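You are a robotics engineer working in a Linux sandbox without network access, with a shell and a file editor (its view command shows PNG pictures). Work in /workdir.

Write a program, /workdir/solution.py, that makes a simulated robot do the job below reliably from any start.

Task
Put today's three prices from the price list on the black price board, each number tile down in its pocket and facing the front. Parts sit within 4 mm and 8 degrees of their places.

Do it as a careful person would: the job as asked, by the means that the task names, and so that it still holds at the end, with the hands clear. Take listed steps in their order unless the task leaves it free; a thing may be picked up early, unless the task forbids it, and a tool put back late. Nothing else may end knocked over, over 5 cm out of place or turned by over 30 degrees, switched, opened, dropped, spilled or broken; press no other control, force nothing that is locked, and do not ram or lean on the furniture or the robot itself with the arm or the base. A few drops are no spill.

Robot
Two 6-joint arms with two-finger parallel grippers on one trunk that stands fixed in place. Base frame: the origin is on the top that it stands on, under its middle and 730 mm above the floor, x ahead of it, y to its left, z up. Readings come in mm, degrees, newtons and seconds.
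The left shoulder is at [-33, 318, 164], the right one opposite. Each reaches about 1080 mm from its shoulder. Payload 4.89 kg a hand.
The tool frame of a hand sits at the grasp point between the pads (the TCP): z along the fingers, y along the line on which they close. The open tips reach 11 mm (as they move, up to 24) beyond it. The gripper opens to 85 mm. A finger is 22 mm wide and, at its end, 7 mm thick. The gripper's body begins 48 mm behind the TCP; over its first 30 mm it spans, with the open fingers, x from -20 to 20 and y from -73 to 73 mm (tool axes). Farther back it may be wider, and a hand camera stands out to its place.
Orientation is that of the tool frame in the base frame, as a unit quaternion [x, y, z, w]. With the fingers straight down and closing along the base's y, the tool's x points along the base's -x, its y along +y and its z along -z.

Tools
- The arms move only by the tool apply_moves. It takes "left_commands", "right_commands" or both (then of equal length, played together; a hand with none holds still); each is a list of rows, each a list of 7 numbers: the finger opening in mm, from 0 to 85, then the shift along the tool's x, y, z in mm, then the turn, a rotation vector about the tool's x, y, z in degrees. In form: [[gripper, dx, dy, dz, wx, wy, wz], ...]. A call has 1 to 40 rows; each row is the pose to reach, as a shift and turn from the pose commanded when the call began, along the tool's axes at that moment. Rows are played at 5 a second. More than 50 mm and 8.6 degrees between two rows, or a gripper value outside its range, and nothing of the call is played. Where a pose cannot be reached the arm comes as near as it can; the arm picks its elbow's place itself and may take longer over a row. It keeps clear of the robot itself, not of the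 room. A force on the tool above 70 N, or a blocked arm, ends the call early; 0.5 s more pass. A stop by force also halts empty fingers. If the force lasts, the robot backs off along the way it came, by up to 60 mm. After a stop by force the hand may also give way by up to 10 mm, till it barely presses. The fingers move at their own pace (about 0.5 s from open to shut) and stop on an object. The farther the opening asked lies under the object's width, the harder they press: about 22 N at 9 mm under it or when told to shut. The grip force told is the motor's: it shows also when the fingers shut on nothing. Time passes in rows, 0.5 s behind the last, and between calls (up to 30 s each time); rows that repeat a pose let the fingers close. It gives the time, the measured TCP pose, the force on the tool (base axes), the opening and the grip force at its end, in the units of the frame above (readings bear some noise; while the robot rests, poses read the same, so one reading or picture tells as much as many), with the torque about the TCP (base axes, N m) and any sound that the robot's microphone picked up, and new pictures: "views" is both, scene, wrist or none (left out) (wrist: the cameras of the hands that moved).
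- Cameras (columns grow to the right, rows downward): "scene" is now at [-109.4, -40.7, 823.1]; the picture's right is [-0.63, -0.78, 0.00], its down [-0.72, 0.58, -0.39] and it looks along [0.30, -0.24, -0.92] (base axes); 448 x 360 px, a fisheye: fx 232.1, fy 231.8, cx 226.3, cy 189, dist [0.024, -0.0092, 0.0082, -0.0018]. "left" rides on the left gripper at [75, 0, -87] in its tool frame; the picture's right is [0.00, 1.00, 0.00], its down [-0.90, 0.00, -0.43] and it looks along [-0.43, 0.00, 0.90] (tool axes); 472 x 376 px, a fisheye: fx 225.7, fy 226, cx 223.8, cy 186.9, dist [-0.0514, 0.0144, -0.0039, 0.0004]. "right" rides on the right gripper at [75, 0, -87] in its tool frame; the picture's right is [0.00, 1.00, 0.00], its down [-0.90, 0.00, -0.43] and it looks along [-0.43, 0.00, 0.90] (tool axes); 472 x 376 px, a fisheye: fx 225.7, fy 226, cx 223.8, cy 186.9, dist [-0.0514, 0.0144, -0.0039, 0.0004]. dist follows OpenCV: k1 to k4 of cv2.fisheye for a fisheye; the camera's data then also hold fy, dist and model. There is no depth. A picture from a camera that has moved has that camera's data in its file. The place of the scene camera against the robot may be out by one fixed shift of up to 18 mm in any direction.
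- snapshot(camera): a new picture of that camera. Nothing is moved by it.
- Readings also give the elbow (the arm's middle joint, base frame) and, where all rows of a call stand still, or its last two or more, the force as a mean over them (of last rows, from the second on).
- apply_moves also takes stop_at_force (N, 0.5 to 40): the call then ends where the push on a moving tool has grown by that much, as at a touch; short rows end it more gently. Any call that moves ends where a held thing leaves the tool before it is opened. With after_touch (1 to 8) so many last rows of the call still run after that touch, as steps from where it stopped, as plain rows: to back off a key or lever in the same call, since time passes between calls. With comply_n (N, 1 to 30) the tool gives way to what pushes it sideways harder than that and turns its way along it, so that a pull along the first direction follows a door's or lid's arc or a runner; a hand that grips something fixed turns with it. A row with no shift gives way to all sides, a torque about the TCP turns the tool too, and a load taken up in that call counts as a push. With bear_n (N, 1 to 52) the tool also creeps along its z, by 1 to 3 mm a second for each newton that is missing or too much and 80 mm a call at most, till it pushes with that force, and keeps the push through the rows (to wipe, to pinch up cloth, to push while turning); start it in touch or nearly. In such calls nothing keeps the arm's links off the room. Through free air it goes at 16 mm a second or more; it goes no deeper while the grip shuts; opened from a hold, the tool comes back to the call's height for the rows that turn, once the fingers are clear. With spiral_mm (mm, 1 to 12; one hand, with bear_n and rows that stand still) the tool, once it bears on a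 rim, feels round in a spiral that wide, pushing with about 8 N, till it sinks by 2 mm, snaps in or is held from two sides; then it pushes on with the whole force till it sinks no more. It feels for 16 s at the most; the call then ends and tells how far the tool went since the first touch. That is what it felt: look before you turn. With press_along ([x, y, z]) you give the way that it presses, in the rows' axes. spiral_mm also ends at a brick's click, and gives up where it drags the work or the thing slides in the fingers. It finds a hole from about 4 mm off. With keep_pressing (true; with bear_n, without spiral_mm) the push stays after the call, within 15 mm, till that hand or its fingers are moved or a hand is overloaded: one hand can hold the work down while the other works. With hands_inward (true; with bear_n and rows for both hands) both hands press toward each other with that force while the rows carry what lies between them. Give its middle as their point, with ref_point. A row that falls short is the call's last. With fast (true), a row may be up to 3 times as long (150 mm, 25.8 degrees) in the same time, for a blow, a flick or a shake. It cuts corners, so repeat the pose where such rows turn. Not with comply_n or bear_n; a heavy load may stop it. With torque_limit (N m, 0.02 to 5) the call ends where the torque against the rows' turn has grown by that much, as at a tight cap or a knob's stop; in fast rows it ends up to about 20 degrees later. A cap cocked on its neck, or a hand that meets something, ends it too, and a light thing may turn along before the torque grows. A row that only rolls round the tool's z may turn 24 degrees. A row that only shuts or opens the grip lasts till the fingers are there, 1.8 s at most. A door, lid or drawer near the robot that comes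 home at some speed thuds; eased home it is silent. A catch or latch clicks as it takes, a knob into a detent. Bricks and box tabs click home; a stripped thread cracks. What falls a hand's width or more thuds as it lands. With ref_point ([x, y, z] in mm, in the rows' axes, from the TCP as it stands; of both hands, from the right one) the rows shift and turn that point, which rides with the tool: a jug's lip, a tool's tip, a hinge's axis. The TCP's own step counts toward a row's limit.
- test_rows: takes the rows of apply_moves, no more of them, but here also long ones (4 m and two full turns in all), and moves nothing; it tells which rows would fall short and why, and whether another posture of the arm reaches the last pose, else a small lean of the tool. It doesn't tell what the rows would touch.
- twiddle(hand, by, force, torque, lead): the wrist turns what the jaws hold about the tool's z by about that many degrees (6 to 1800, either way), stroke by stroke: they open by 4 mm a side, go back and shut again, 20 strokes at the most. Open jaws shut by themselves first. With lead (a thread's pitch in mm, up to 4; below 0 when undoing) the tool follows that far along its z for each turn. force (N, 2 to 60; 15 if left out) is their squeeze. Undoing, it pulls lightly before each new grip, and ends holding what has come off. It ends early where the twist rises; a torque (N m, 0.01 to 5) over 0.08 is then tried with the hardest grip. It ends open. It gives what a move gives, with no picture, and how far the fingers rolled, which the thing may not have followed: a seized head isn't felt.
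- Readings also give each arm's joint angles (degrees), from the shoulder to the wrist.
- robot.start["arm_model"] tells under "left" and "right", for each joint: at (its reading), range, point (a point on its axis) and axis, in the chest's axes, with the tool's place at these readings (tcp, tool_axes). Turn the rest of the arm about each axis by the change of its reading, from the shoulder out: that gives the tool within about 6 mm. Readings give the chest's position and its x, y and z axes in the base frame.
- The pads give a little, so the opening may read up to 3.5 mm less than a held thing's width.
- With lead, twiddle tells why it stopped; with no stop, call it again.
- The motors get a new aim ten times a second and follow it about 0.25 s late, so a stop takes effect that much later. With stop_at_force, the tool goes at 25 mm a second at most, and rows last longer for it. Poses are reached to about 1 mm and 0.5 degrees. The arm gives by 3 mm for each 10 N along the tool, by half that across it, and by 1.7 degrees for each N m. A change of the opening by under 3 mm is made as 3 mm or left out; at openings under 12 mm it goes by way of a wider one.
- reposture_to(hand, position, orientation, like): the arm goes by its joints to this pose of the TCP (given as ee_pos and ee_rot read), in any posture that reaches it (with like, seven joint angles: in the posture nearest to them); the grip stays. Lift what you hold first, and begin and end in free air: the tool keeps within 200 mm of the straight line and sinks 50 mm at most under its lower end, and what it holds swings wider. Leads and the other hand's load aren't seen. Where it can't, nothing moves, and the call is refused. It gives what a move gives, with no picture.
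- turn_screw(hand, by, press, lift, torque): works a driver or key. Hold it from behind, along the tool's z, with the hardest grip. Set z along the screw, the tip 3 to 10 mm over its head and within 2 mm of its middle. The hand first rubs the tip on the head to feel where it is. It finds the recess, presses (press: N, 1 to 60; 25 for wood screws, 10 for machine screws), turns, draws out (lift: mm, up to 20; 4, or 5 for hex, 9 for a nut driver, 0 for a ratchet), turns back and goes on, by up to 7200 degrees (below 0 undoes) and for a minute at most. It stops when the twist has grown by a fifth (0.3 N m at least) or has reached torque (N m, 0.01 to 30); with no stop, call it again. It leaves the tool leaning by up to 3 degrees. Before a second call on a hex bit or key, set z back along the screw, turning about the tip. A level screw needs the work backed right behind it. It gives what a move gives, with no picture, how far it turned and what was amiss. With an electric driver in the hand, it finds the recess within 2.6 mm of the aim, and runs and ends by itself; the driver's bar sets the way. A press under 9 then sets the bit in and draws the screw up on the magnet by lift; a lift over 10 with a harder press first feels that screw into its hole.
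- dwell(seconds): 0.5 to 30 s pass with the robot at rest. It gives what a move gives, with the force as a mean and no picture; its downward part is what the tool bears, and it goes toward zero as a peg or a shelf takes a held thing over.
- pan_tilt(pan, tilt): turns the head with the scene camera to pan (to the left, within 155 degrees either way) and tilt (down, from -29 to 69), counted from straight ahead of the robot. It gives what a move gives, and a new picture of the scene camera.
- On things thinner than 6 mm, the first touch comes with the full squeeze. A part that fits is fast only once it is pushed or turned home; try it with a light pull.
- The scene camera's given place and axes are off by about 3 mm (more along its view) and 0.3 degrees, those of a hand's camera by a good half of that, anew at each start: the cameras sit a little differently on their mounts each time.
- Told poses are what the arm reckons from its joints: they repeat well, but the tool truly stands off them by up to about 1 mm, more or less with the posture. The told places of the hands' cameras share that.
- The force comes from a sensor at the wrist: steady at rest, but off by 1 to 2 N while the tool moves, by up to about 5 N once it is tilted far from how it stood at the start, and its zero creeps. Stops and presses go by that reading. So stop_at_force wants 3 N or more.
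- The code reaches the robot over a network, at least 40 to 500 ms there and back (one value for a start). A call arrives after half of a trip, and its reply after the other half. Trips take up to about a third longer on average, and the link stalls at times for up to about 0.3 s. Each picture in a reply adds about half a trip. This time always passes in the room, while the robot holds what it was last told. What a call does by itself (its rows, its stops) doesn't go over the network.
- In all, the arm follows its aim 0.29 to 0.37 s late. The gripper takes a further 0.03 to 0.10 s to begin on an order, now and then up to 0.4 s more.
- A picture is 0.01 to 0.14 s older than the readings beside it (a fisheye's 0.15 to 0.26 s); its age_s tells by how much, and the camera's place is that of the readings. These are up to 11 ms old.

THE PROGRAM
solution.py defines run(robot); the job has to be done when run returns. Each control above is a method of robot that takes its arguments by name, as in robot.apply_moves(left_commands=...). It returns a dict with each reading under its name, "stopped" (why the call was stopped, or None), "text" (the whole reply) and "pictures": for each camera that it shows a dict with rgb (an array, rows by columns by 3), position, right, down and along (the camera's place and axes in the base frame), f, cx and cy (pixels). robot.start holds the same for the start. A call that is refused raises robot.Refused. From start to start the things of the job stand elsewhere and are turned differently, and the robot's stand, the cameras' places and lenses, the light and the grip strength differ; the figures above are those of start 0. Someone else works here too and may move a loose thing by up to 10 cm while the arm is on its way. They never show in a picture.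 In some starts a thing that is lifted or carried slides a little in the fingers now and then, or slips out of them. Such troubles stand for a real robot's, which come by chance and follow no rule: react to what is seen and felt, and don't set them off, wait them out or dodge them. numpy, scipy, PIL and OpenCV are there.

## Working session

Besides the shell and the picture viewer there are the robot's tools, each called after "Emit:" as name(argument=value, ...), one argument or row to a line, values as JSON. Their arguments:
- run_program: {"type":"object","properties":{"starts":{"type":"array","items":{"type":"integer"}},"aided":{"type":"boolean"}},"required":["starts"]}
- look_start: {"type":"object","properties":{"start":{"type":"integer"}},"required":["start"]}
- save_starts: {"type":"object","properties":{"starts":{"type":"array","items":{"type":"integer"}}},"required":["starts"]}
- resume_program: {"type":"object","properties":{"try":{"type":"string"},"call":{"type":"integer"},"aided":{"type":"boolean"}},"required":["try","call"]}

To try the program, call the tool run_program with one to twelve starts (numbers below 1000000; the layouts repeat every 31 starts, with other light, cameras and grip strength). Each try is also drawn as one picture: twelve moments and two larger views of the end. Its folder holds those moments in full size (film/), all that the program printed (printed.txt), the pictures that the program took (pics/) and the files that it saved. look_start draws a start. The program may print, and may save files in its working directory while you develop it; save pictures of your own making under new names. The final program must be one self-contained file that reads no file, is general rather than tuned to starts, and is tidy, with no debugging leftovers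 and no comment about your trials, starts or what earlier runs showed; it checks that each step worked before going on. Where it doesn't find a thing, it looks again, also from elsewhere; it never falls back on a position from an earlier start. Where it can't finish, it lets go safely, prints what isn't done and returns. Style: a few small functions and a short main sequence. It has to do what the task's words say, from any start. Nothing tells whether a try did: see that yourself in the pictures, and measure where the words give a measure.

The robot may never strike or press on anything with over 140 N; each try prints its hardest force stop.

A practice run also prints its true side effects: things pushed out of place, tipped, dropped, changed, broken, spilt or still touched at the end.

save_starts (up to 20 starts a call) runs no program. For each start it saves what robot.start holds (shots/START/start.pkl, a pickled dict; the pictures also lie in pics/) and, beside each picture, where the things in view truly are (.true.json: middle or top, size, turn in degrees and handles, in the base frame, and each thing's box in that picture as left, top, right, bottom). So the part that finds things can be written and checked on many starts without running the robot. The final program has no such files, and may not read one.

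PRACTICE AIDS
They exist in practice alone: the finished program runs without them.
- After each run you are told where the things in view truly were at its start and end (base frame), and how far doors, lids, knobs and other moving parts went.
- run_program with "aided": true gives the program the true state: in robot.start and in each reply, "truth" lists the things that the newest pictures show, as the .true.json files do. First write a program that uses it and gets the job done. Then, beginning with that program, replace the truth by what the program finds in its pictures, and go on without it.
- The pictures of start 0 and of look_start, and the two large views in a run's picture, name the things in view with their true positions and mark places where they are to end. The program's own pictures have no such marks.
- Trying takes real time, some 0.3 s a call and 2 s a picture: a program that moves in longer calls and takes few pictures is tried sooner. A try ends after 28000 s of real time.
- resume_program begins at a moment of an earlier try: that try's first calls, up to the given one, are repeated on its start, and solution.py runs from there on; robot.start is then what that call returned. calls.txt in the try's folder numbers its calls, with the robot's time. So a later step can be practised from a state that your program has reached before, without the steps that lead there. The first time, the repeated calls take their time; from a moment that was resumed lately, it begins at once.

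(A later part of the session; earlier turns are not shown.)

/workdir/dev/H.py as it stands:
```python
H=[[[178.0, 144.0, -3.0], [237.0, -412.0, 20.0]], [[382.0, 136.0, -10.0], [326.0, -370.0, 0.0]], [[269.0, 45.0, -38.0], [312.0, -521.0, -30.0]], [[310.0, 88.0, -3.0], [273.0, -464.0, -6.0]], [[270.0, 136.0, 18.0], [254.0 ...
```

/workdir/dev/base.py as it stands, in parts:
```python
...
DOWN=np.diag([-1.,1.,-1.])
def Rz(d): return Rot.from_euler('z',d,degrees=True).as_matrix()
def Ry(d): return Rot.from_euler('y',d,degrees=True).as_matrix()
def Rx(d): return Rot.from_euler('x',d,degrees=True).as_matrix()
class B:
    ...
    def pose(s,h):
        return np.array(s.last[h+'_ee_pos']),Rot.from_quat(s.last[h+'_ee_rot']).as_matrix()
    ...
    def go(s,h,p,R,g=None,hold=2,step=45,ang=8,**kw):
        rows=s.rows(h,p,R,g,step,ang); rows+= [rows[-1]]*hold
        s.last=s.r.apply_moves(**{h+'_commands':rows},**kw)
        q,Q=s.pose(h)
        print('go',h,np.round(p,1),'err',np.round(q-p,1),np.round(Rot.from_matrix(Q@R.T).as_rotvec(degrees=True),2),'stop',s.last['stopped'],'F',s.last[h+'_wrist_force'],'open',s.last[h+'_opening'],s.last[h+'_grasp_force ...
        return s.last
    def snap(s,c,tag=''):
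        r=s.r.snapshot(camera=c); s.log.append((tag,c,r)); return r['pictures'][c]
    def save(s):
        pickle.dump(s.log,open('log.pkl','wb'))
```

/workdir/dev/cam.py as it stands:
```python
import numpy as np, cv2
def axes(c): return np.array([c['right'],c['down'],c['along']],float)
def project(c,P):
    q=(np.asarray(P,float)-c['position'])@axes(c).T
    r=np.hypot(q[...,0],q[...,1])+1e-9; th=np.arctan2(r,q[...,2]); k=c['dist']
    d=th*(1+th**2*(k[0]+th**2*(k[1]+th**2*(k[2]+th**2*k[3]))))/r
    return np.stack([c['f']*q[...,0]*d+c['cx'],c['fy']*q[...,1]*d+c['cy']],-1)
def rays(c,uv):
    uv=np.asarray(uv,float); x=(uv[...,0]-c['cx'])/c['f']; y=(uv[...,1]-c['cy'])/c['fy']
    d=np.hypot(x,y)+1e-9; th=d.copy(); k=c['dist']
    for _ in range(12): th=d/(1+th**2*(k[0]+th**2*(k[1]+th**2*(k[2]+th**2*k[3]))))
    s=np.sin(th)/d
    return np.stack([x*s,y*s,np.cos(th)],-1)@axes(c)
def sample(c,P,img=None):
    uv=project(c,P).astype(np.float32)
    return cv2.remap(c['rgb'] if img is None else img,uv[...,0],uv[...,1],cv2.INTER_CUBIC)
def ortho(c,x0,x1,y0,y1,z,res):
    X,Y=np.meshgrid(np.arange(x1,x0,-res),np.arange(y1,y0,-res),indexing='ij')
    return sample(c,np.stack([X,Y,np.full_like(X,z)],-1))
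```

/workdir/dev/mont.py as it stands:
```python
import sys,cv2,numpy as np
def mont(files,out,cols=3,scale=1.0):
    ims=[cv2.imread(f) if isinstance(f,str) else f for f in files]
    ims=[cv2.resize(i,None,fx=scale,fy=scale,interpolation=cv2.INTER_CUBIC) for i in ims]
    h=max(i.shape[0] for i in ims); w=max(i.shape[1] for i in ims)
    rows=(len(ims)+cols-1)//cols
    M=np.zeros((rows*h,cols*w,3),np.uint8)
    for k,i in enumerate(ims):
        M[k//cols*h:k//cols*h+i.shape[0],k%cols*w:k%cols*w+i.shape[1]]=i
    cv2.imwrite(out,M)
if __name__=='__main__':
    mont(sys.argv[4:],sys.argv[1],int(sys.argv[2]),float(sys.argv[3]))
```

View /workdir/view/a.png

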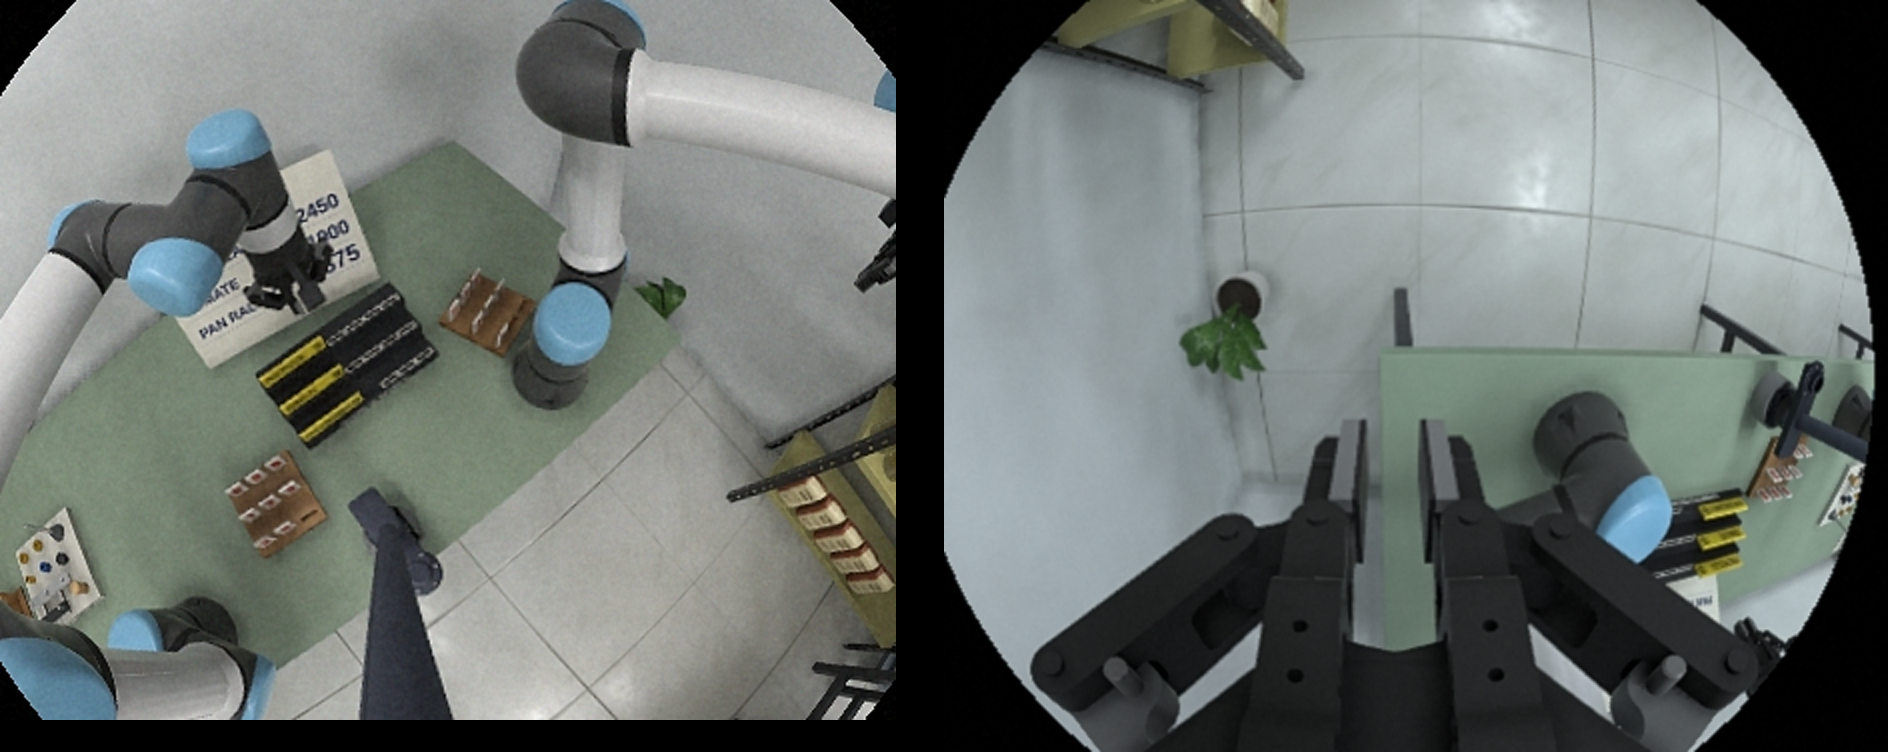

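```bash
cd /workdir; cat dev/base.py dev/H.py > solution.py; cat >> solution.py <<'E'
BASE={'left':np.array([60,420.,0]),'right':np.array([60,-420.,0])}
def swing(b,h,deg,rad=None,z=None):
    p0,R0=b.pose(h); n=int(np.ceil(abs(deg)/6)) or 10
    v=p0-BASE[h]; r0=np.hypot(*v[:2]); rows=[]
    for k in range(1,n+1):
        f=k/n; u=v.copy()
        if rad: u[:2]*=1+(rad/r0-1)*f
        if z: u[2]+=(z-v[2])*f
        p=BASE[h]+Rz(deg*f)@u
        rows.append([15,*map(float,R0.T@(p-p0)),0,0,-deg*f])
    b.grip[h]=15
    b.last=b.r.apply_moves(**{h+'_commands':rows+rows[-1:]*2})
    print(b.last['stopped'],b.last[h+'_ee_pos'],b.last[h+'_joint angles'])
def face(c,yaw,side,lean,tilt):
    R=Rz(yaw)@Ry(tilt)@Rx(-lean)@Rz(-90*side)@DOWN
    return np.array([c[0],c[1],12])+Rz(yaw)@Ry(tilt)@[0,0,34]-13*R[:,2],R
def edge(c,yaw,side,tilt):
    R=Rz(yaw)@Ry(tilt)@Rz(90-90*side)@DOWN
    return np.array([c[0],c[1],46])-13*R[:,2],R
def test(b,h,poses,g=15):
    rows=[[g]+b.rows(h,p,R,n=1)[0][1:] for p,R in poses]
    r=b.r.test_rows(**{h+'_commands':rows})
    return r['text']
def code(t):
    if 'short' not in t: return 'ok'
    return ('A' if 'other arm' in t else 'B' if "body" in t else 'J' if 'joint' in t else '?')+('p' if 'another posture' in t else '_')
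def run(robot):
    b=B(robot); out=[]
    b.go('left',(420,150,400),DOWN,g=15)
    swing(b,'right',0,rad=270,z=600)
    swing(b,'right',100); swing(b,'right',105)
    b.go('left',(300,-100,300),DOWN,g=15)
    b.snap('scene')
    for s,i,j in [(0,-1,1),(0,0,0),(0,0,-1),(11,-1,1),(10,-1,1),(10,0,0),(20,-1,1),(20,0,0),(29,-1,1),(29,0,0),(30,-1,1),(22,-1,1),(17,-1,1)]:
        x,y,yaw=H[s][1]; c=np.array([x,y,0])+Rz(yaw)@[55*i,45*j,0]
        print(s,i,j,c.round(),yaw)
        for tilt in (0,8):
            print('  face tilt',tilt,[code(test(b,'left',[(p+[0,0,130],R),(p,R)])) for p,R in [face(c,yaw,1,l,tilt) for l in (0,10,20,30,40)]])
        print('  edge',[code(test(b,'left',[(p+[0,0,130],R),(p,R)],40)) for p,R in [edge(c,yaw,sd,t) for sd in (1,-1) for t in (0,15,30,45)]])
    b.go('left',(420,250,400),DOWN,g=15)
    swing(b,'right',-130)
    b.go('right',(350,-350,300),DOWN,g=15)
    for s,i,j in [(0,-1,1),(0,0,0),(0,0,-1),(11,-1,1),(10,-1,1),(10,0,0),(20,-1,1),(20,0,0),(29,-1,1),(29,0,0),(30,-1,1),(22,-1,1),(17,-1,1)]:
        x,y,yaw=H[s][1]; c=np.array([x,y,0])+Rz(yaw)@[55*i,45*j,0]
        print(s,i,j,c.round(),yaw)
        print('  face tilt 8',[code(test(b,'right',[(p+[0,0,130],R),(p,R)])) for p,R in [face(c,yaw,sd,l,8) for sd in (1,-1) for l in (-40,-20,0,20,40)]])
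        print('  edge',[code(test(b,'right',[(p+[0,0,130],R),(p,R)],40)) for p,R in [edge(c,yaw,sd,t) for sd in (1,-1) for t in (0,15,30,45)]])
    b.save()
E
```

```text
(no output)
```

Emit:
run_program(
  starts=[0],
)

```text
start 0: the program ran to its end; ended at 113 s after 477 calls; force stops 0; side effects: none; picture: runs/006_start0/film.png
truly, at the start (base frame, mm): number two tile middle [178.0, 144.0, 32.0], turned -93.0 degrees; number four tile middle [123.0, 147.0, 32.0], turned -93.0 degrees; number five tile middle [273.0, -351.0, 32.0], turned -70.0 degrees; number zero tile middle [235.0, 187.0, 32.0], turned -93.0 degrees; number one tile middle [180.0, 189.0, 32.0], turned -93.0 degrees; number nine tile middle [170.0, -389.0, 32.0], turned -70.0 degrees; number zero tile middle [233.0, 142.0, 32.0], turned -93.0 degrees; number zero tile middle [231.0, 97.0, 32.0], turned -93.0 degrees; number eight tile middle [252.0, -454.0, 32.0], turned -70.0 degrees; number seven tile middle [237.0, -412.0, 32.0], turned -70.0 degrees; number five tile middle [288.0, -393.0, 32.0], turned -70.0 degrees; price list middle [578.0, -98.0, 133.0], turned -98.0 degrees; number three tile middle [176.0, 99.0, 32.0], turned -93.0 degrees; tile holder middle [178.0, 144.0, 9.0], turned -93.0 degrees
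truly, at the end (base frame, mm): number two tile middle [178.0, 144.0, 32.0], turned -93.0 degrees; number four tile middle [123.0, 147.0, 32.0], turned -93.0 degrees; number five tile middle [273.0, -351.0, 32.0], turned -70.0 degrees; number zero tile middle [235.0, 187.0, 32.0], turned -93.0 degrees; number one tile middle [180.0, 189.0, 32.0], turned -93.0 degrees; number nine tile middle [170.0, -389.0, 32.0], turned -70.0 degrees; number zero tile middle [233.0, 142.0, 32.0], turned -93.0 degrees; number zero tile middle [231.0, 97.0, 32.0], turned -93.0 degrees; number eight tile middle [252.0, -454.0, 32.0], turned -70.0 degrees; number seven tile middle [237.0, -412.0, 32.0], turned -70.0 degrees; number five tile middle [288.0, -393.0, 32.0], turned -70.0 degrees; number six tile middle [304.0, -435.0, 32.0], turned -70.0 degrees; number six tile middle [221.0, -370.0, 32.0], turned -70.0 degrees; tile holder middle [237.0, -412.0, 9.0], turned -70.0 degrees; price list middle [578.0, -98.0, 133.0], turned -98.0 degrees
00] err [0.2 0.1 0.3] [-0.23  0.    0.  ] stop None F [0.0, -0.2, -1.0] open 15.1 0.0 j [5.5, -15.2, 0.0, 95.2, 80.0, 89.8, 5.5] t 62.5
None [330.9, -409.7, 596.4] [-27.4, -19.9, 0.0, 65.5, 45.7, 90.1, -102.3]
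go right [ 350 -350  300] err [-1.   0.  -0.1] [-0.11  0.11 -0.11] stop None F [0.4, -0.2, 0.2] open 14.8 0.1 j [-13.1, -32.1, 0.0, 119.4, 87.3, 90.1, -12.9] t 71.3
0 -1 1 [ 170. -389.    0.] 20.0
  face tilt 8 ['B_', 'B_', 'B_', 'B_', 'B_', 'B_', 'B_', 'B_', 'B_', 'B_']
  edge ['B_', 'B_', 'B_', 'ok', 'B_', 'B_', 'Bp', 'ok']
0 0 0 [ 237. -412.    0.] 20.0
  face tilt 8 ['Bp', 'B_', 'B_', 'B_', 'B_', 'Bp', 'ok', 'ok', 'B_', 'B_']
  edge ['B_', 'ok', 'ok', 'ok', 'B_', 'ok', 'ok', 'ok']
0 0 -1 [ 252. -454.    0.] 20.0
  face tilt 8 ['ok', 'ok', 'ok', 'B_', 'Bp', 'ok', 'ok', 'ok', 'B_', 'Bp']
  edge ['B_', 'ok', 'ok', 'ok', 'B_', 'ok', 'ok', 'ok']
11 -1 1 [ 167. -348.    0.] 26.0
  face tilt 8 ['B_', 'B_', 'B_', 'B_', 'ok', 'B_', 'B_', 'B_', 'B_', 'ok']
  edge ['B_', 'B_', 'ok', 'ok', 'B_', 'B_', 'ok', 'ok']
10 -1 1 [ 190. -486.    0.] 11.0
  face tilt 8 ['Bp', 'B_', 'B_', 'B_', 'B_', 'Bp', 'B_', 'B_', 'B_', 'B_']
  edge ['B_', 'B_', 'ok', 'ok', 'B_', 'B_', 'ok', 'ok']
10 0 0 [ 253. -520.    0.] 11.0
  face tilt 8 ['ok', 'ok', 'ok', 'B_', 'Bp', 'ok', 'ok', 'ok', 'B_', 'Bp']
  edge ['ok', 'ok', 'ok', 'ok', 'ok', 'ok', 'ok', 'ok']
20 -1 1 [ 196. -474.    0.] -11.0
  face tilt 8 ['B_', 'B_', 'B_', 'B_', 'B_', 'B_', 'B_', 'B_', 'B_', 'B_']
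  edge ['B_', 'B_', 'ok', 'ok', 'B_', 'J_', 'Jp', 'Jp']
20 0 0 [ 241. -529.    0.] -11.0
  face tilt 8 ['ok', 'ok', 'ok', 'B_', 'B_', 'ok', 'ok', 'ok', 'B_', 'B_']
  edge ['B_', 'ok', 'ok', 'ok', 'J_', 'Jp', 'Jp', 'Jp']
29 -1 1 [ 170. -465.    0.] 3.0
  face tilt 8 ['B_', 'B_', 'B_', 'B_', 'B_', 'B_', 'B_', 'B_', 'B_', 'B_']
  edge ['B_', 'B_', 'B_', 'B_', 'B_', 'B_', 'B_', 'B_']
29 0 0 [ 227. -507.    0.] 3.0
  face tilt 8 ['ok', 'ok', 'B_', 'Bp', 'Bp', 'ok', 'ok', 'ok', 'Bp', 'Bp']
  edge ['B_', 'ok', 'ok', 'ok', 'B_', 'ok', 'ok', 'ok']
30 -1 1 [ 201. -468.    0.] 29.0
  face tilt 8 ['ok', 'B_', 'B_', 'B_', 'B_', 'ok', 'ok', 'B_', 'B_', 'B_']
  edge ['B_', 'B_', 'ok', 'ok', 'B_', 'B_', 'ok', 'ok']
22 -1 1 [ 222. -481.    0.] 30.0
  face tilt 8 ['ok', 'ok', 'B_', 'B_', 'B_', 'ok', 'ok', 'B_', 'B_', 'B_']
  edge ['B_', 'ok', 'ok', 'ok', 'B_', 'ok', 'ok', 'ok']
17 -1 1 [ 232. -453.    0.] -9.0
  face tilt 8 ['B_', 'B_', 'ok', 'B_', 'ok', 'Bp', 'B_', 'ok', 'B_', 'ok']
  edge ['B_', 'ok', 'ok', 'ok', 'B_', 'Jp', 'Jp', 'Jp']
```

```bash
cd /workdir; cat $(ls -d runs/* | tail -1)/printed.txt
```

```text
go left [420 150 400] err [ 0.   0.2 -0.2] [0.11 0.11 0.  ] stop None F [0.0, -0.2, -0.7] open 15.1 0.1 j [19.6, -7.8, 0.0, 89.4, 81.5, 90.1, 19.5] t 2.3
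None [138.7, -678.1, 599.3] [-102.8, -19.7, 0.0, 64.7, 45.1, 90.0, -102.8]
None [300.9, -297.8, 599.3] [-2.8, -19.6, 0.0, 64.6, 44.9, 90.0, -102.7]
None [-121.0, -219.1, 598.5] [102.5, -19.5, 0.0, 64.7, 45.0, 90.2, -102.4]
go left [ 300 -100  300] err [ 0.2 -0.1  0.3] [-0.11 -0.11  0.  ] stop None F [0.2, 0.5, -0.3] open 15.1 0.1 j [51.7, 9.0, 0.0, 87.1, 96.3, 90.0, 51.7] t 17.8
0 -1 1 [ 170. -389.    0.] 20.0
  face tilt 0 ['A_', 'A_', 'A_', 'A_', 'A_']
  face tilt 8 ['A_', 'A_', 'A_', 'A_', 'A_']
  edge ['A_', 'A_', 'ok', 'ok', 'A_', 'ok', 'ok', 'ok']
0 0 0 [ 237. -412.    0.] 20.0
  face tilt 0 ['ok', 'ok', 'ok', 'ok', 'ok']
  face tilt 8 ['ok', 'ok', 'ok', 'ok', 'ok']
  edge ['ok', 'ok', 'ok', 'ok', 'ok', 'ok', 'ok', 'ok']
0 0 -1 [ 252. -454.    0.] 20.0
  face tilt 0 ['J_', 'ok', 'ok', 'ok', 'ok']
  face tilt 8 ['Jp', 'ok', 'ok', 'ok', 'ok']
  edge ['Jp', 'Jp', 'ok', 'ok', 'Jp', 'Jp', 'ok', 'ok']
11 -1 1 [ 167. -348.    0.] 26.0
  face tilt 0 ['A_', 'A_', 'A_', 'A_', 'B_']
  face tilt 8 ['ok', 'ok', 'ok', 'ok', 'ok']
  edge ['A_', 'A_', 'ok', 'ok', 'A_', 'ok', 'ok', 'ok']
10 -1 1 [ 190. -486.    0.] 11.0
  face tilt 0 ['B_', 'B_', 'A_', 'A_', 'A_']
  face tilt 8 ['?_', 'B_', 'ok', 'Ap', 'Ap']
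  edge ['B_', 'J_', 'Jp', 'Jp', 'B_', 'J_', 'Jp', 'Jp']
10 0 0 [ 253. -520.    0.] 11.0
  face tilt 0 ['J_', 'B_', 'B_', 'ok', 'ok']
  face tilt 8 ['J_', 'J_', 'ok', 'ok', 'ok']
  edge ['J_', 'J_', 'J_', 'J_', 'J_', 'J_', 'J_', 'J_']
20 -1 1 [ 196. -474.    0.] -11.0
  face tilt 0 ['B_', 'B_', 'ok', 'ok', 'B_']
  face tilt 8 ['B_', 'ok', 'ok', 'ok', 'ok']
  edge ['B_', 'J_', 'J_', 'J_', 'J_', 'J_', 'J_', 'J_']
20 0 0 [ 241. -529.    0.] -11.0
  face tilt 0 ['J_', '?_', 'ok', 'ok', 'ok']
  face tilt 8 ['J_', 'J_', 'Jp', 'ok', 'ok']
  edge ['J_', 'J_', 'J_', 'J_', 'J_', 'J_', 'J_', 'J_']
29 -1 1 [ 170. -465.    0.] 3.0
  face tilt 0 ['B_', 'A_', 'A_', 'A_', 'A_']
  face tilt 8 ['B_', 'A_', 'A_', 'A_', 'A_']
  edge ['B_', 'B_', 'J_', 'J_', 'B_', 'B_', 'J_', 'J_']
29 0 0 [ 227. -507.    0.] 3.0
  face tilt 0 ['?_', 'B_', 'ok', 'ok', 'ok']
  face tilt 8 ['J_', 'J_', 'ok', 'ok', 'ok']
  edge ['B_', 'J_', 'J_', 'J_', 'B_', 'J_', 'J_', 'J_']
30 -1 1 [ 201. -468.    0.] 29.0
  face tilt 0 ['B_', 'B_', 'B_', 'A_', 'A_']
  face tilt 8 ['B_', 'ok', 'ok', 'Ap', 'A_']
  edge ['B_', 'ok', 'ok', 'ok', 'B_', 'ok', 'ok', 'ok']
22 -1 1 [ 222. -481.    0.] 30.0
  face tilt 0 ['B_', 'B_', 'B_', 'B_', 'B_']
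  face tilt 8 ['J_', 'ok', 'ok', 'ok', 'ok']
  edge ['B_', 'Jp', 'ok', 'ok', 'B_', 'Jp', 'ok', 'ok']
17 -1 1 [ 232. -453.    0.] -9.0
  face tilt 0 ['B_', 'ok', 'ok', 'ok', 'ok']
  face tilt 8 ['Jp', 'ok', 'ok', 'ok', 'ok']
  edge ['B_', 'Jp', 'J_', 'J_', 'J_', 'Jp', 'J_', 'J_']
go left [420 250 400] err [0.2 0.1 0.3] [-0.23  0.    0.  ] stop None F [0.0, -0.2, -1.0] open 15.1 0.0 j [5.5, -15.2, 0.0, 95.2, 80.0, 89.8, 5.5] t 62.5
None [330.9, -409.7, 596.4] [-27.4, -19.9, 0.0, 65.5, 45.7, 90.1, -102.3]
go right [ 350 -350  300] err [-1.   0.  -0.1] [-0.11  0.11 -0.11] stop None F [0.4, -0.2, 0.2] open 14.8 0.1 j [-13.1, -32.1, 0.0, 119.4, 87.3, 90.1, -12.9] t 71.3
0 -1 1 [ 170. -389.    0.] 20.0
  face tilt 8 ['B_', 'B_', 'B_', 'B_', 'B_', 'B_', 'B_', 'B_', 'B_', 'B_']
  edge ['B_', 'B_', 'B_', 'ok', 'B_', 'B_', 'Bp', 'ok']
0 0 0 [ 237. -412.    0.] 20.0
  face tilt 8 ['Bp', 'B_', 'B_', 'B_', 'B_', 'Bp', 'ok', 'ok', 'B_', 'B_']
  edge ['B_', 'ok', 'ok', 'ok', 'B_', 'ok', 'ok', 'ok']
0 0 -1 [ 252. -454.    0.] 20.0
  face tilt 8 ['ok', 'ok', 'ok', 'B_', 'Bp', 'ok', 'ok', 'ok', 'B_', 'Bp']
  edge ['B_', 'ok', 'ok', 'ok', 'B_', 'ok', 'ok', 'ok']
11 -1 1 [ 167. -348.    0.] 26.0
  face tilt 8 ['B_', 'B_', 'B_', 'B_', 'ok', 'B_', 'B_', 'B_', 'B_', 'ok']
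  edge ['B_', 'B_', 'ok', 'ok', 'B_', 'B_', 'ok', 'ok']
10 -1 1 [ 190. -486.    0.] 11.0
  face tilt 8 ['Bp', 'B_', 'B_', 'B_', 'B_', 'Bp', 'B_', 'B_', 'B_', 'B_']
  edge ['B_', 'B_', 'ok', 'ok', 'B_', 'B_', 'ok', 'ok']
10 0 0 [ 253. -520.    0.] 11.0
  face tilt 8 ['ok', 'ok', 'ok', 'B_', 'Bp', 'ok', 'ok', 'ok', 'B_', 'Bp']
  edge ['ok', 'ok', 'ok', 'ok', 'ok', 'ok', 'ok', 'ok']
20 -1 1 [ 196. -474.    0.] -11.0
  face tilt 8 ['B_', 'B_', 'B_', 'B_', 'B_', 'B_', 'B_', 'B_', 'B_', 'B_']
  edge ['B_', 'B_', 'ok', 'ok', 'B_', 'J_', 'Jp', 'Jp']
20 0 0 [ 241. -529.    0.] -11.0
  face tilt 8 ['ok', 'ok', 'ok', 'B_', 'B_', 'ok', 'ok', 'ok', 'B_', 'B_']
  edge ['B_', 'ok', 'ok', 'ok', 'J_', 'Jp', 'Jp', 'Jp']
29 -1 1 [ 170. -465.    0.] 3.0
  face tilt 8 ['B_', 'B_', 'B_', 'B_', 'B_', 'B_', 'B_', 'B_', 'B_', 'B_']
  edge ['B_', 'B_', 'B_', 'B_', 'B_', 'B_', 'B_', 'B_']
29 0 0 [ 227. -507.    0.] 3.0
  face tilt 8 ['ok', 'ok', 'B_', 'Bp', 'Bp', 'ok', 'ok', 'ok', 'Bp', 'Bp']
  edge ['B_', 'ok', 'ok', 'ok', 'B_', 'ok', 'ok', 'ok']
30 -1 1 [ 201. -468.    0.] 29.0
  face tilt 8 ['ok', 'B_', 'B_', 'B_', 'B_', 'ok', 'ok', 'B_', 'B_', 'B_']
  edge ['B_', 'B_', 'ok', 'ok', 'B_', 'B_', 'ok', 'ok']
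22 -1 1 [ 222. -481.    0.] 30.0
  face tilt 8 ['ok', 'ok', 'B_', 'B_', 'B_', 'ok', 'ok', 'B_', 'B_', 'B_']
  edge ['B_', 'ok', 'ok', 'ok', 'B_', 'ok', 'ok', 'ok']
17 -1 1 [ 232. -453.    0.] -9.0
  face tilt 8 ['B_', 'B_', 'ok', 'B_', 'ok', 'Bp', 'B_', 'ok', 'B_', 'ok']
  edge ['B_', 'ok', 'ok', 'ok', 'B_', 'Jp', 'Jp', 'Jp']
```

```bash
cd /workdir; cat dev/base.py > solution.py; cat >> solution.py <<'E'
def face(c,yaw,lean,z):
    R=Rz(yaw)@Rx(-lean)@Rz(-90)@DOWN
    return np.array([c[0],c[1],z-11.])-13*R[:,2],R
def tr(b,n):
    print([(t['name'],t['centre'],t['yaw'],t['tilt']) for t in b.log[-1][2]['truth'] if any(k in t['name'] for k in n)])
def run(robot):
    b=B(robot); L='left'; up=np.array([0,0,1.])
    p,R=face((178,144),-3,0,57)
    b.go(L,p+150*up,R,g=18); b.go(L,p+35*up,R); b.snap(L)
    b.go(L,p,R,stop_at_force=8); b.snap(L)
    b.go(L,p,R,g=0,hold=4); b.snap(L); tr(b,['two','holder'])
    b.go(L,p+30*up,R); b.snap(L)
    b.go(L,p+150*up,R); b.snap(L);tr(b,['two'])
    q,Q=face((337.75,-127.46),0.3,0,92+50)
    b.go(L,q+60*up,Q); b.snap(L)
    b.go(L,q+5*up,Q); b.snap(L); tr(b,['two'])
    r=b.go(L,q-25*up,Q,step=2,stop_at_force=5); print(r['text']); b.snap(L); tr(b,['two'])
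    b.go(L,*b.pose(L),g=18,hold=4); b.snap(L); tr(b,['two'])
    b.go(L,q+60*up,Q); b.snap(L); tr(b,['two'])
    # holder by a tile
    p,R=face((233,142),-3,0,57)
    b.go(L,p+150*up,R); b.go(L,p+35*up,R)
    b.go(L,p,R,stop_at_force=8); b.go(L,p,R,g=0,hold=4)
    r=b.go(L,p+[-25,0,0],R,step=3,stop_at_force=12); b.snap(L); tr(b,['zero','holder'])
    b.go(L,*b.pose(L),g=18,hold=4); b.go(L,p+150*up,R); b.snap(L); tr(b,['zero','holder'])
    # board front
    R=Rz(-90)@DOWN
    b.go(L,(195,-200,200),R,g=0); b.go(L,(195,-200,32),R); b.snap(L)
    b.go(L,(228,-200,32),R,step=2,stop_at_force=12); b.go(L,(195,-200,32),R); b.snap(L)
    b.go(L,(195,-200,200),R,g=0)
    b.save()
E
```

```text
(no output)
```

Emit:
run_program(
  starts=[0],
  aided=true,
)

```text
start 0: the program ran to its end; ended at 56 s after 37 calls; force stops 0; side effects: none; picture: runs/007_start0/film.png
truly, at the start (base frame, mm): number two tile middle [178.0, 144.0, 32.0], turned -93.0 degrees; number four tile middle [123.0, 147.0, 32.0], turned -93.0 degrees; number five tile middle [273.0, -351.0, 32.0], turned -70.0 degrees; number zero tile middle [235.0, 187.0, 32.0], turned -93.0 degrees; number one tile middle [180.0, 189.0, 32.0], turned -93.0 degrees; number nine tile middle [170.0, -389.0, 32.0], turned -70.0 degrees; number zero tile middle [233.0, 142.0, 32.0], turned -93.0 degrees; number zero tile middle [231.0, 97.0, 32.0], turned -93.0 degrees; number eight tile middle [252.0, -454.0, 32.0], turned -70.0 degrees; number seven tile middle [237.0, -412.0, 32.0], turned -70.0 degrees; number five tile middle [288.0, -393.0, 32.0], turned -70.0 degrees; price list middle [578.0, -98.0, 133.0], turned -98.0 degrees; number three tile middle [176.0, 99.0, 32.0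], turned -93.0 degrees; tile holder middle [178.0, 144.0, 9.0], turned -93.0 degrees
truly, at the end (base frame, mm): number four tile middle [100.0, 147.0, 32.0], turned -93.0 degrees; number zero tile middle [212.0, 185.0, 32.0], turned -93.0 degrees; number one tile middle [157.0, 189.0, 32.0], turned -93.0 degrees; number nine tile middle [170.0, -389.0, 32.0], turned -70.0 degrees; number zero tile middle [209.0, 142.0, 32.0], turned -93.0 degrees; number zero tile middle [207.0, 97.0, 32.0], turned -93.0 degrees; number eight tile middle [252.0, -454.0, 32.0], turned -70.0 degrees; number seven tile middle [237.0, -412.0, 32.0], turned -70.0 degrees; number five tile middle [288.0, -393.0, 32.0], turned -70.0 degrees; tile holder middle [237.0, -412.0, 9.0], turned -70.0 degrees; number six tile middle [304.0, -435.0, 32.0], turned -70.0 degrees; number three tile middle [153.0, 100.0, 32.0], turned -93.0 degrees; tile holder middle [154.0, 144.0, 9.0], turned -93.0 degrees; price list middle [578.0, -98.0, 133.0], turned -98.0 degrees; number three tile middle [102.0, 192.0, 32.0], turned -93.0 degrees
9.] err [-1.6 -1.  -0.2] [-0.   -0.16  0.  ] stop None F [0.4, 0.0, -0.8] open 17.9 0.0 j [34.4, -25.2, 0.0, 129.7, 104.6, 90.1, -58.6] t 28.8
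go left [233. 142.  94.] err [0.2 0.4 0.6] [ 0.07 -0.25  0.  ] stop None F [0.3, 0.1, -0.2] open 17.9 0.0 j [34.0, -15.5, 0.0, 142.8, 127.4, 90.1, -59.0] t 30.6
go left [233. 142.  59.] err [-0.4 -0.4  0.3] [-0.32  0.17  0.  ] stop None F [-0.1, 0.9, 0.0] open 17.9 0.1 j [33.7, -10.2, 0.0, 146.0, 135.7, 89.6, -59.3] t 33.2
go left [233. 142.  59.] err [0.1 0.  0.3] [0.17 0.32 0.  ] stop None F [0.4, -0.1, 3.0] open 4.7 20.2 j [33.9, -9.9, 0.0, 145.6, 135.3, 90.0, -59.1] t 35.0
go left [208. 142.  59.] err [ 0.4 -0.2  0.2] [ 0.15 -0.33  0.08] stop None F [2.5, 0.8, 2.7] open 4.7 19.6 j [37.0, -12.3, 0.0, 147.5, 135.3, 90.4, -55.9] t 38.1
[('number zero tile', [212.0, 185.0, 32.0], -93.0, 0), ('number zero tile', [209.0, 142.0, 32.0], -93.0, 1), ('number zero tile', [208.0, 97.0, 32.0], -93.0, 0), ('tile holder', [155.0, 144.0, 9.0], -93.0, 0)]
go left [208.4 141.8  59.2] err [-0.2  0.   0. ] [0. 0. 0.] stop None F [-0.1, -0.3, -1.1] open 17.9 0.1 j [37.0, -12.3, 0.0, 147.5, 135.3, 90.3, -55.9] t 40.8
go left [233. 142. 209.] err [ 0.3  0.7 -0.8] [-0.07  0.25  0.  ] stop None F [0.2, 0.5, -1.2] open 17.9 0.1 j [33.6, -25.2, 0.0, 129.7, 104.3, 89.8, -59.3] t 42.9
[('number zero tile', [212.0, 185.0, 32.0], -93.0, 0), ('number zero tile', [209.0, 142.0, 32.0], -93.0, 0), ('number zero tile', [207.0, 97.0, 32.0], -93.0, 0), ('tile holder', [154.0, 144.0, 9.0], -93.0, 0)]
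go left [ 195 -200  200] err [ 0.2 -0.2 -0.6] [ 0.   -0.16 -0.  ] stop None F [0.0, 0.3, -0.7] open 0.0 17.6 j [65.6, 20.3, 0.0, 87.7, 108.0, 90.1, -24.4] t 46.0
go left [ 195 -200   32] err [-0.2  0.5  0.3] [ 0.   -0.16 -0.  ] stop None F [0.2, 0.3, -0.1] open 0.0 17.8 j [65.6, 31.2, 0.0, 99.0, 130.3, 90.1, -24.4] t 48.1
go left [ 228 -200   32] err [-14.8   0.    0.5] [-0.    0.16 -0.16] stop stopped in row 14 (left hand): the force on the tool changed by as much as was asked; the commanded pose now lies on the row's line, as far along as the tool got F [-1.8, -0.3, -0.9] open 0.0 17.1 j [64.0, 31.7, 0.0, 98.1, 129.7, 89.9, -26.1] t 51.7
go left [ 195 -200   32] err [ 0.1 -0.6 -0.6] [ 0.    0.   -0.16] stop None F [0.0, 0.4, 0.0] open 0.0 18.1 j [65.5, 31.4, 0.0, 98.8, 130.2, 90.0, -24.5] t 53.1
go left [ 195 -200  200] err [-0.3  0.3  0.5] [0.08 0.08 0.4 ] stop None F [0.0, 0.3, -0.3] open 0.0 18.2 j [65.5, 20.2, 0.0, 87.6, 107.7, 90.0, -24.0] t 55.4
```

```bash
cd /workdir; d=$(ls -d runs/* | tail -1); cut -c1-260 $d/printed.txt | grep -v '^right\|^chest'; python3 dev/mont.py view/a.png 4 1 $(ls $d/pics/*_left.png | tail -n +2 | head -12)
```

```text
go left [178. 144. 209.] err [ 0.5  0.2 -0.2] [-0.16  0.    0.  ] stop None F [0.1, 0.0, -0.2] open 18.5 0.1 j [40.2, -30.5, 0.0, 132.1, 101.7, 89.9, -52.8] t 3.5
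go left [178. 144.  94.] err [-0.4 -0.1 -0.2] [-0.16  0.    0.  ] stop None F [-0.2, 0.3, -0.4] open 17.9 0.0 j [40.3, -21.1, 0.0, 146.1, 125.0, 89.9, -52.7] t 5.4
go left [178. 144.  59.] err [-0.3  0.4  0.6] [ 0.32 -0.01  0.  ] stop None F [-0.1, 0.5, -0.1] open 17.9 0.1 j [40.6, -15.4, 0.0, 149.3, 133.7, 90.3, -52.4] t 8.2
go left [178. 144.  59.] err [ 0.6 -0.3  0.6] [ 0.32 -0.01  0.  ] stop None F [-0.7, 1.4, 2.9] open 4.7 19.4 j [40.6, -15.2, 0.0, 149.2, 133.7, 90.3, -52.4] t 10.4
[('number two tile', [178.0, 144.0, 32.0], -93.0, 0), ('tile holder', [178.0, 144.0, 9.0], -93.0, 0)]
go left [178. 144.  89.] err [-0.3  0.5 -0.7] [-0.25 -0.07  0.08] stop None F [0.3, 0.4, -0.8] open 4.7 19.3 j [40.1, -20.6, 0.0, 146.9, 126.6, 89.8, -52.8] t 12.2
go left [178. 144. 209.] err [ 0.2 -0.2 -0.3] [-0.16  0.17  0.  ] stop None F [0.2, 0.3, -1.0] open 4.7 20.0 j [40.1, -30.4, 0.0, 132.1, 101.6, 89.7, -52.9] t 14.3
[('number two tile', [178.0, 144.0, 181.0], -93.0, 1)]
go left [ 337.8 -127.5  204. ] err [-0.6  0.3  0.2] [ 0.08 -0.08  0.02] stop None F [0.3, 0.2, -0.9] open 4.7 19.4 j [50.6, 17.4, 0.0, 90.9, 108.3, 90.2, -39.1] t 17.1
go left [ 337.8 -127.5  149. ] err [ 0.8  0.1 -0.4] [ 0.08 -0.08  0.1 ] stop None F [0.2, 0.9, -0.3] open 4.7 19.5 j [50.5, 20.3, 0.0, 95.7, 116.0, 90.2, -39.1] t 19.0
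[('number two tile', [338.0, -128.0, 118.0], -90.0, 0)]
go left [ 337.8 -127.5  119. ] err [-0.1 -0.3 16.4] [ 0.08 -0.08  0.02] stop stopped in row 9 (left hand): the force on the tool changed by as much as was asked; the commanded pose now lies on the row's line, as far along as the tool got F [0.2, 1.1, 0.2] open
t: 21.7
left_ee_pos: [337.7, -127.8, 135.4]
left_ee_rot: [0.705, 0.709, 0.001, 0.0]
left_wrist_force: [0.2, 1.1, 0.2]
left_moment: [-0.16, 0.05, 0.0]
left_opening: 4.7
left_grasp_force: 19.4
left_joint angles: [50.6, 21.1, 0.0, 96.7, 117.8, 90.2, -39.1]
left_elbow: [152.0, 296.9, 561.0]
left joints allow a turn about the tool's z of: [130.0, -210.0]
head pan, tilt: [-38.9, 67.2]
stopped in row 9 (left hand): the force on the tool changed by as much as was asked; the commanded pose now lies on the row's line, as far along as the tool got
[('number two tile', [337.0, -128.0, 105.0], -90.0, 0)]
go left [ 337.7 -127.8  135.4] err [-0.1  0.  -0.1] [-0.    0.    0.08] stop None F [0.6, 1.2, -0.5] open 17.9 0.1 j [50.6, 21.1, 0.0, 96.7, 117.8, 90.2, -39.1] t 24.0
[('number two tile', [337.0, -128.0, 105.0], -90.0, 0)]
go left [ 337.8 -127.5  204. ] err [ 0.6  0.8 -0.4] [-0.16  0.16 -0.38] stop None F [0.3, 0.9, -1.1] open 17.9 0.0 j [50.3, 17.3, 0.0, 91.1, 108.5, 89.7, -39.9] t 25.9
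[('number two tile', [337.0, -128.0, 105.0], -90.0, 0)]
go left [233. 142. 209.] err [-1.6 -1.  -0.2] [-0.   -0.16  0.  ] stop None F [0.4, 0.0, -0.8] open 17.9 0.0 j [34.4, -25.2, 0.0, 129.7, 104.6, 90.1, -58.6] t 28.8
go left [233. 142.  94.] err [0.2 0.4 0.6] [ 0.07 -0.25  0.  ] stop None F [0.3, 0.1, -0.2] open 17.9 0.0 j [34.0, -15.5, 0.0, 142.8, 127.4, 90.1, -59.0] t 30.6
go left [233. 142.  59.] err [-0.4 -0.4  0.3] [-0.32  0.17  0.  ] stop None F [-0.1, 0.9, 0.0] open 17.9 0.1 j [33.7, -10.2, 0.0, 146.0, 135.7, 89.6, -59.3] t 33.2
go left [233. 142.  59.] err [0.1 0.  0.3] [0.17 0.32 0.  ] stop None F [0.4, -0.1, 3.0] open 4.7 20.2 j [33.9, -9.9, 0.0, 145.6, 135.3, 90.0, -59.1] t 35.0
go left [208. 142.  59.] err [ 0.4 -0.2  0.2] [ 0.15 -0.33  0.08] stop None F [2.5, 0.8, 2.7] open 4.7 19.6 j [37.0, -12.3, 0.0, 147.5, 135.3, 90.4, -55.9] t 38.1
[('number zero tile', [212.0, 185.0, 32.0], -93.0, 0), ('number zero tile', [209.0, 142.0, 32.0], -93.0, 1), ('number zero tile', [208.0, 97.0, 32.0], -93.0, 0), ('tile holder', [155.0, 144.0, 9.0], -93.0, 0)]
go left [208.4 141.8  59.2] err [-0.2  0.   0. ] [0. 0. 0.] stop None F [-0.1, -0.3, -1.1] open 17.9 0.1 j [37.0, -12.3, 0.0, 147.5, 135.3, 90.3, -55.9] t 40.8
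go left [233. 142. 209.] err [ 0.3  0.7 -0.8] [-0.07  0.25  0.  ] stop None F [0.2, 0.5, -1.2] open 17.9 0.1 j [33.6, -25.2, 0.0, 129.7, 104.3, 89.8, -59.3] t 42.9
[('number zero tile', [212.0, 185.0, 32.0], -93.0, 0), ('number zero tile', [209.0, 142.0, 32.0], -93.0, 0), ('number zero tile', [207.0, 97.0, 32.0], -93.0, 0), ('tile holder', [154.0, 144.0, 9.0], -93.0, 0)]
go left [ 195 -200  200] err [ 0.2 -0.2 -0.6] [ 0.   -0.16 -0.  ] stop None F [0.0, 0.3, -0.7] open 0.0 17.6 j [65.6, 20.3, 0.0, 87.7, 108.0, 90.1, -24.4] t 46.0
go left [ 195 -200   32] err [-0.2  0.5  0.3] [ 0.   -0.16 -0.  ] stop None F [0.2, 0.3, -0.1] open 0.0 17.8 j [65.6, 31.2, 0.0, 99.0, 130.3, 90.1, -24.4] t 48.1
go left [ 228 -200   32] err [-14.8   0.    0.5] [-0.    0.16 -0.16] stop stopped in row 14 (left hand): the force on the tool changed by as much as was asked; the commanded pose now lies on the row's line, as far along as the tool got F [-1.8, -0.3, -0.9] ope
go left [ 195 -200   32] err [ 0.1 -0.6 -0.6] [ 0.    0.   -0.16] stop None F [0.0, 0.4, 0.0] open 0.0 18.1 j [65.5, 31.4, 0.0, 98.8, 130.2, 90.0, -24.5] t 53.1
go left [ 195 -200  200] err [-0.3  0.3  0.5] [0.08 0.08 0.4 ] stop None F [0.0, 0.3, -0.3] open 0.0 18.2 j [65.5, 20.2, 0.0, 87.6, 107.7, 90.0, -24.0] t 55.4
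```

View /workdir/view/a.png

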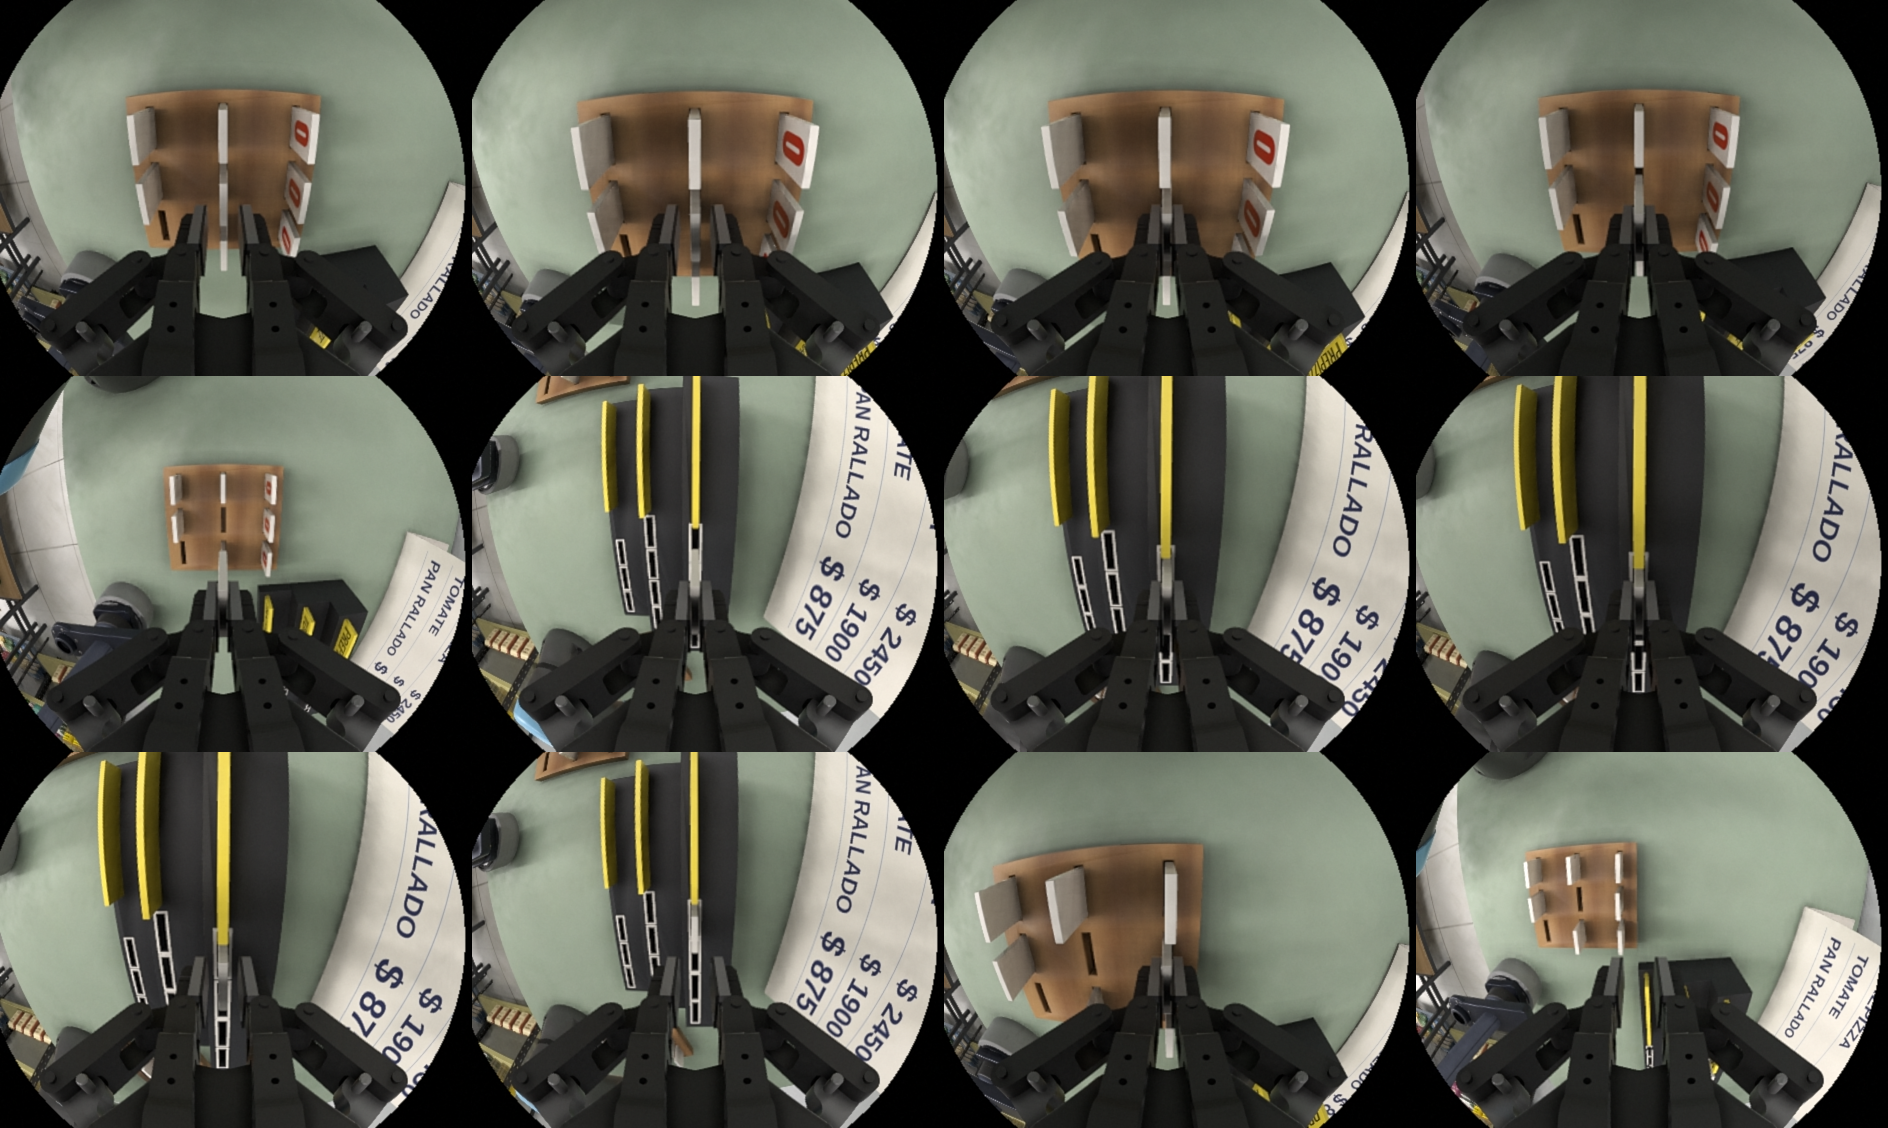

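```bash
cd /workdir; python3 - <<'E'
import sys; sys.path.insert(0,'dev')
from cam import *; import pickle
log=pickle.load(open('runs/007_start0/log.pkl','rb'))
pics=[r['pictures'][c] for t,c,r in log]
ims=[]
for i in [0,1,2,3,4,5,8,9]:
    im=pics[i]['rgb'][150:320,204:244]
    im=(255*(im/255.)**.7).astype(np.uint8)
    ims.append(cv2.resize(im[...,::-1],None,fx=5,fy=5,interpolation=cv2.INTER_CUBIC))
cv2.imwrite('view/a.png',np.hstack(ims))
c=pics[4]
print([(v,int(c['rgb'][v,221:226].mean())) for v in range(160,310,2)])
from scipy.spatial.transform import Rotation as Rot
R=np.array([[0,1,0],[1,0,0],[0,0,-1.]])
A=axes(c); 
ct=dict(c,position=np.array([75,0,-87.]),right=[0,1,0],down=[-.9026,0,-.4305],along=[-.4305,0,.9026])
print(project(ct,[[16,0,52],[16,0,2],[-16,0,2],[11,0,24],[-11,0,-13]]))
for i in (12,13): 
    print(i,pics[i]['position'])
cv2.imwrite('view/b.png',cv2.absdiff(pics[12]['rgb'],pics[13]['rgb'])*3)
E
```

```text
[(160, 115), (162, 111), (164, 83), (166, 72), (168, 79), (170, 82), (172, 87), (174, 116), (176, 158), (178, 157), (180, 155), (182, 155), (184, 155), (186, 154), (188, 154), (190, 154), (192, 154), (194, 152), (196, 152), (198, 152), (200, 152), (202, 152), (204, 153), (206, 152), (208, 151), (210, 152), (212, 152), (214, 158), (216, 148), (218, 145), (220, 135), (222, 105), (224, 79), (226, 60), (228, 49), (230, 34), (232, 22), (234, 16), (236, 11), (238, 7), (240, 5), (242, 4), (244, 5), (246, 6), (248, 9), (250, 16), (252, 23), (254, 43), (256, 53), (258, 57), (260, 72), (262, 143), (264, 147), (266, 147), (268, 148), (270, 149), (272, 150), (274, 152), (276, 151), (278, 150), (280, 150), (282, 149), (284, 149), (286, 148), (288, 149), (290, 149), (292, 149), (294, 148), (296, 148), (298, 147), (300, 147), (302, 147), (304, 147), (306, 146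), (308, 146)]
[[223.8        177.04079463]
 [223.8        218.5899999 ]
 [223.8        265.84390176]
 [223.8        204.5170109 ]
 [223.8        279.94544612]]
12 [ 195.  -124.5  119.2]
13 [ 195.2 -125.7  118.5]
```

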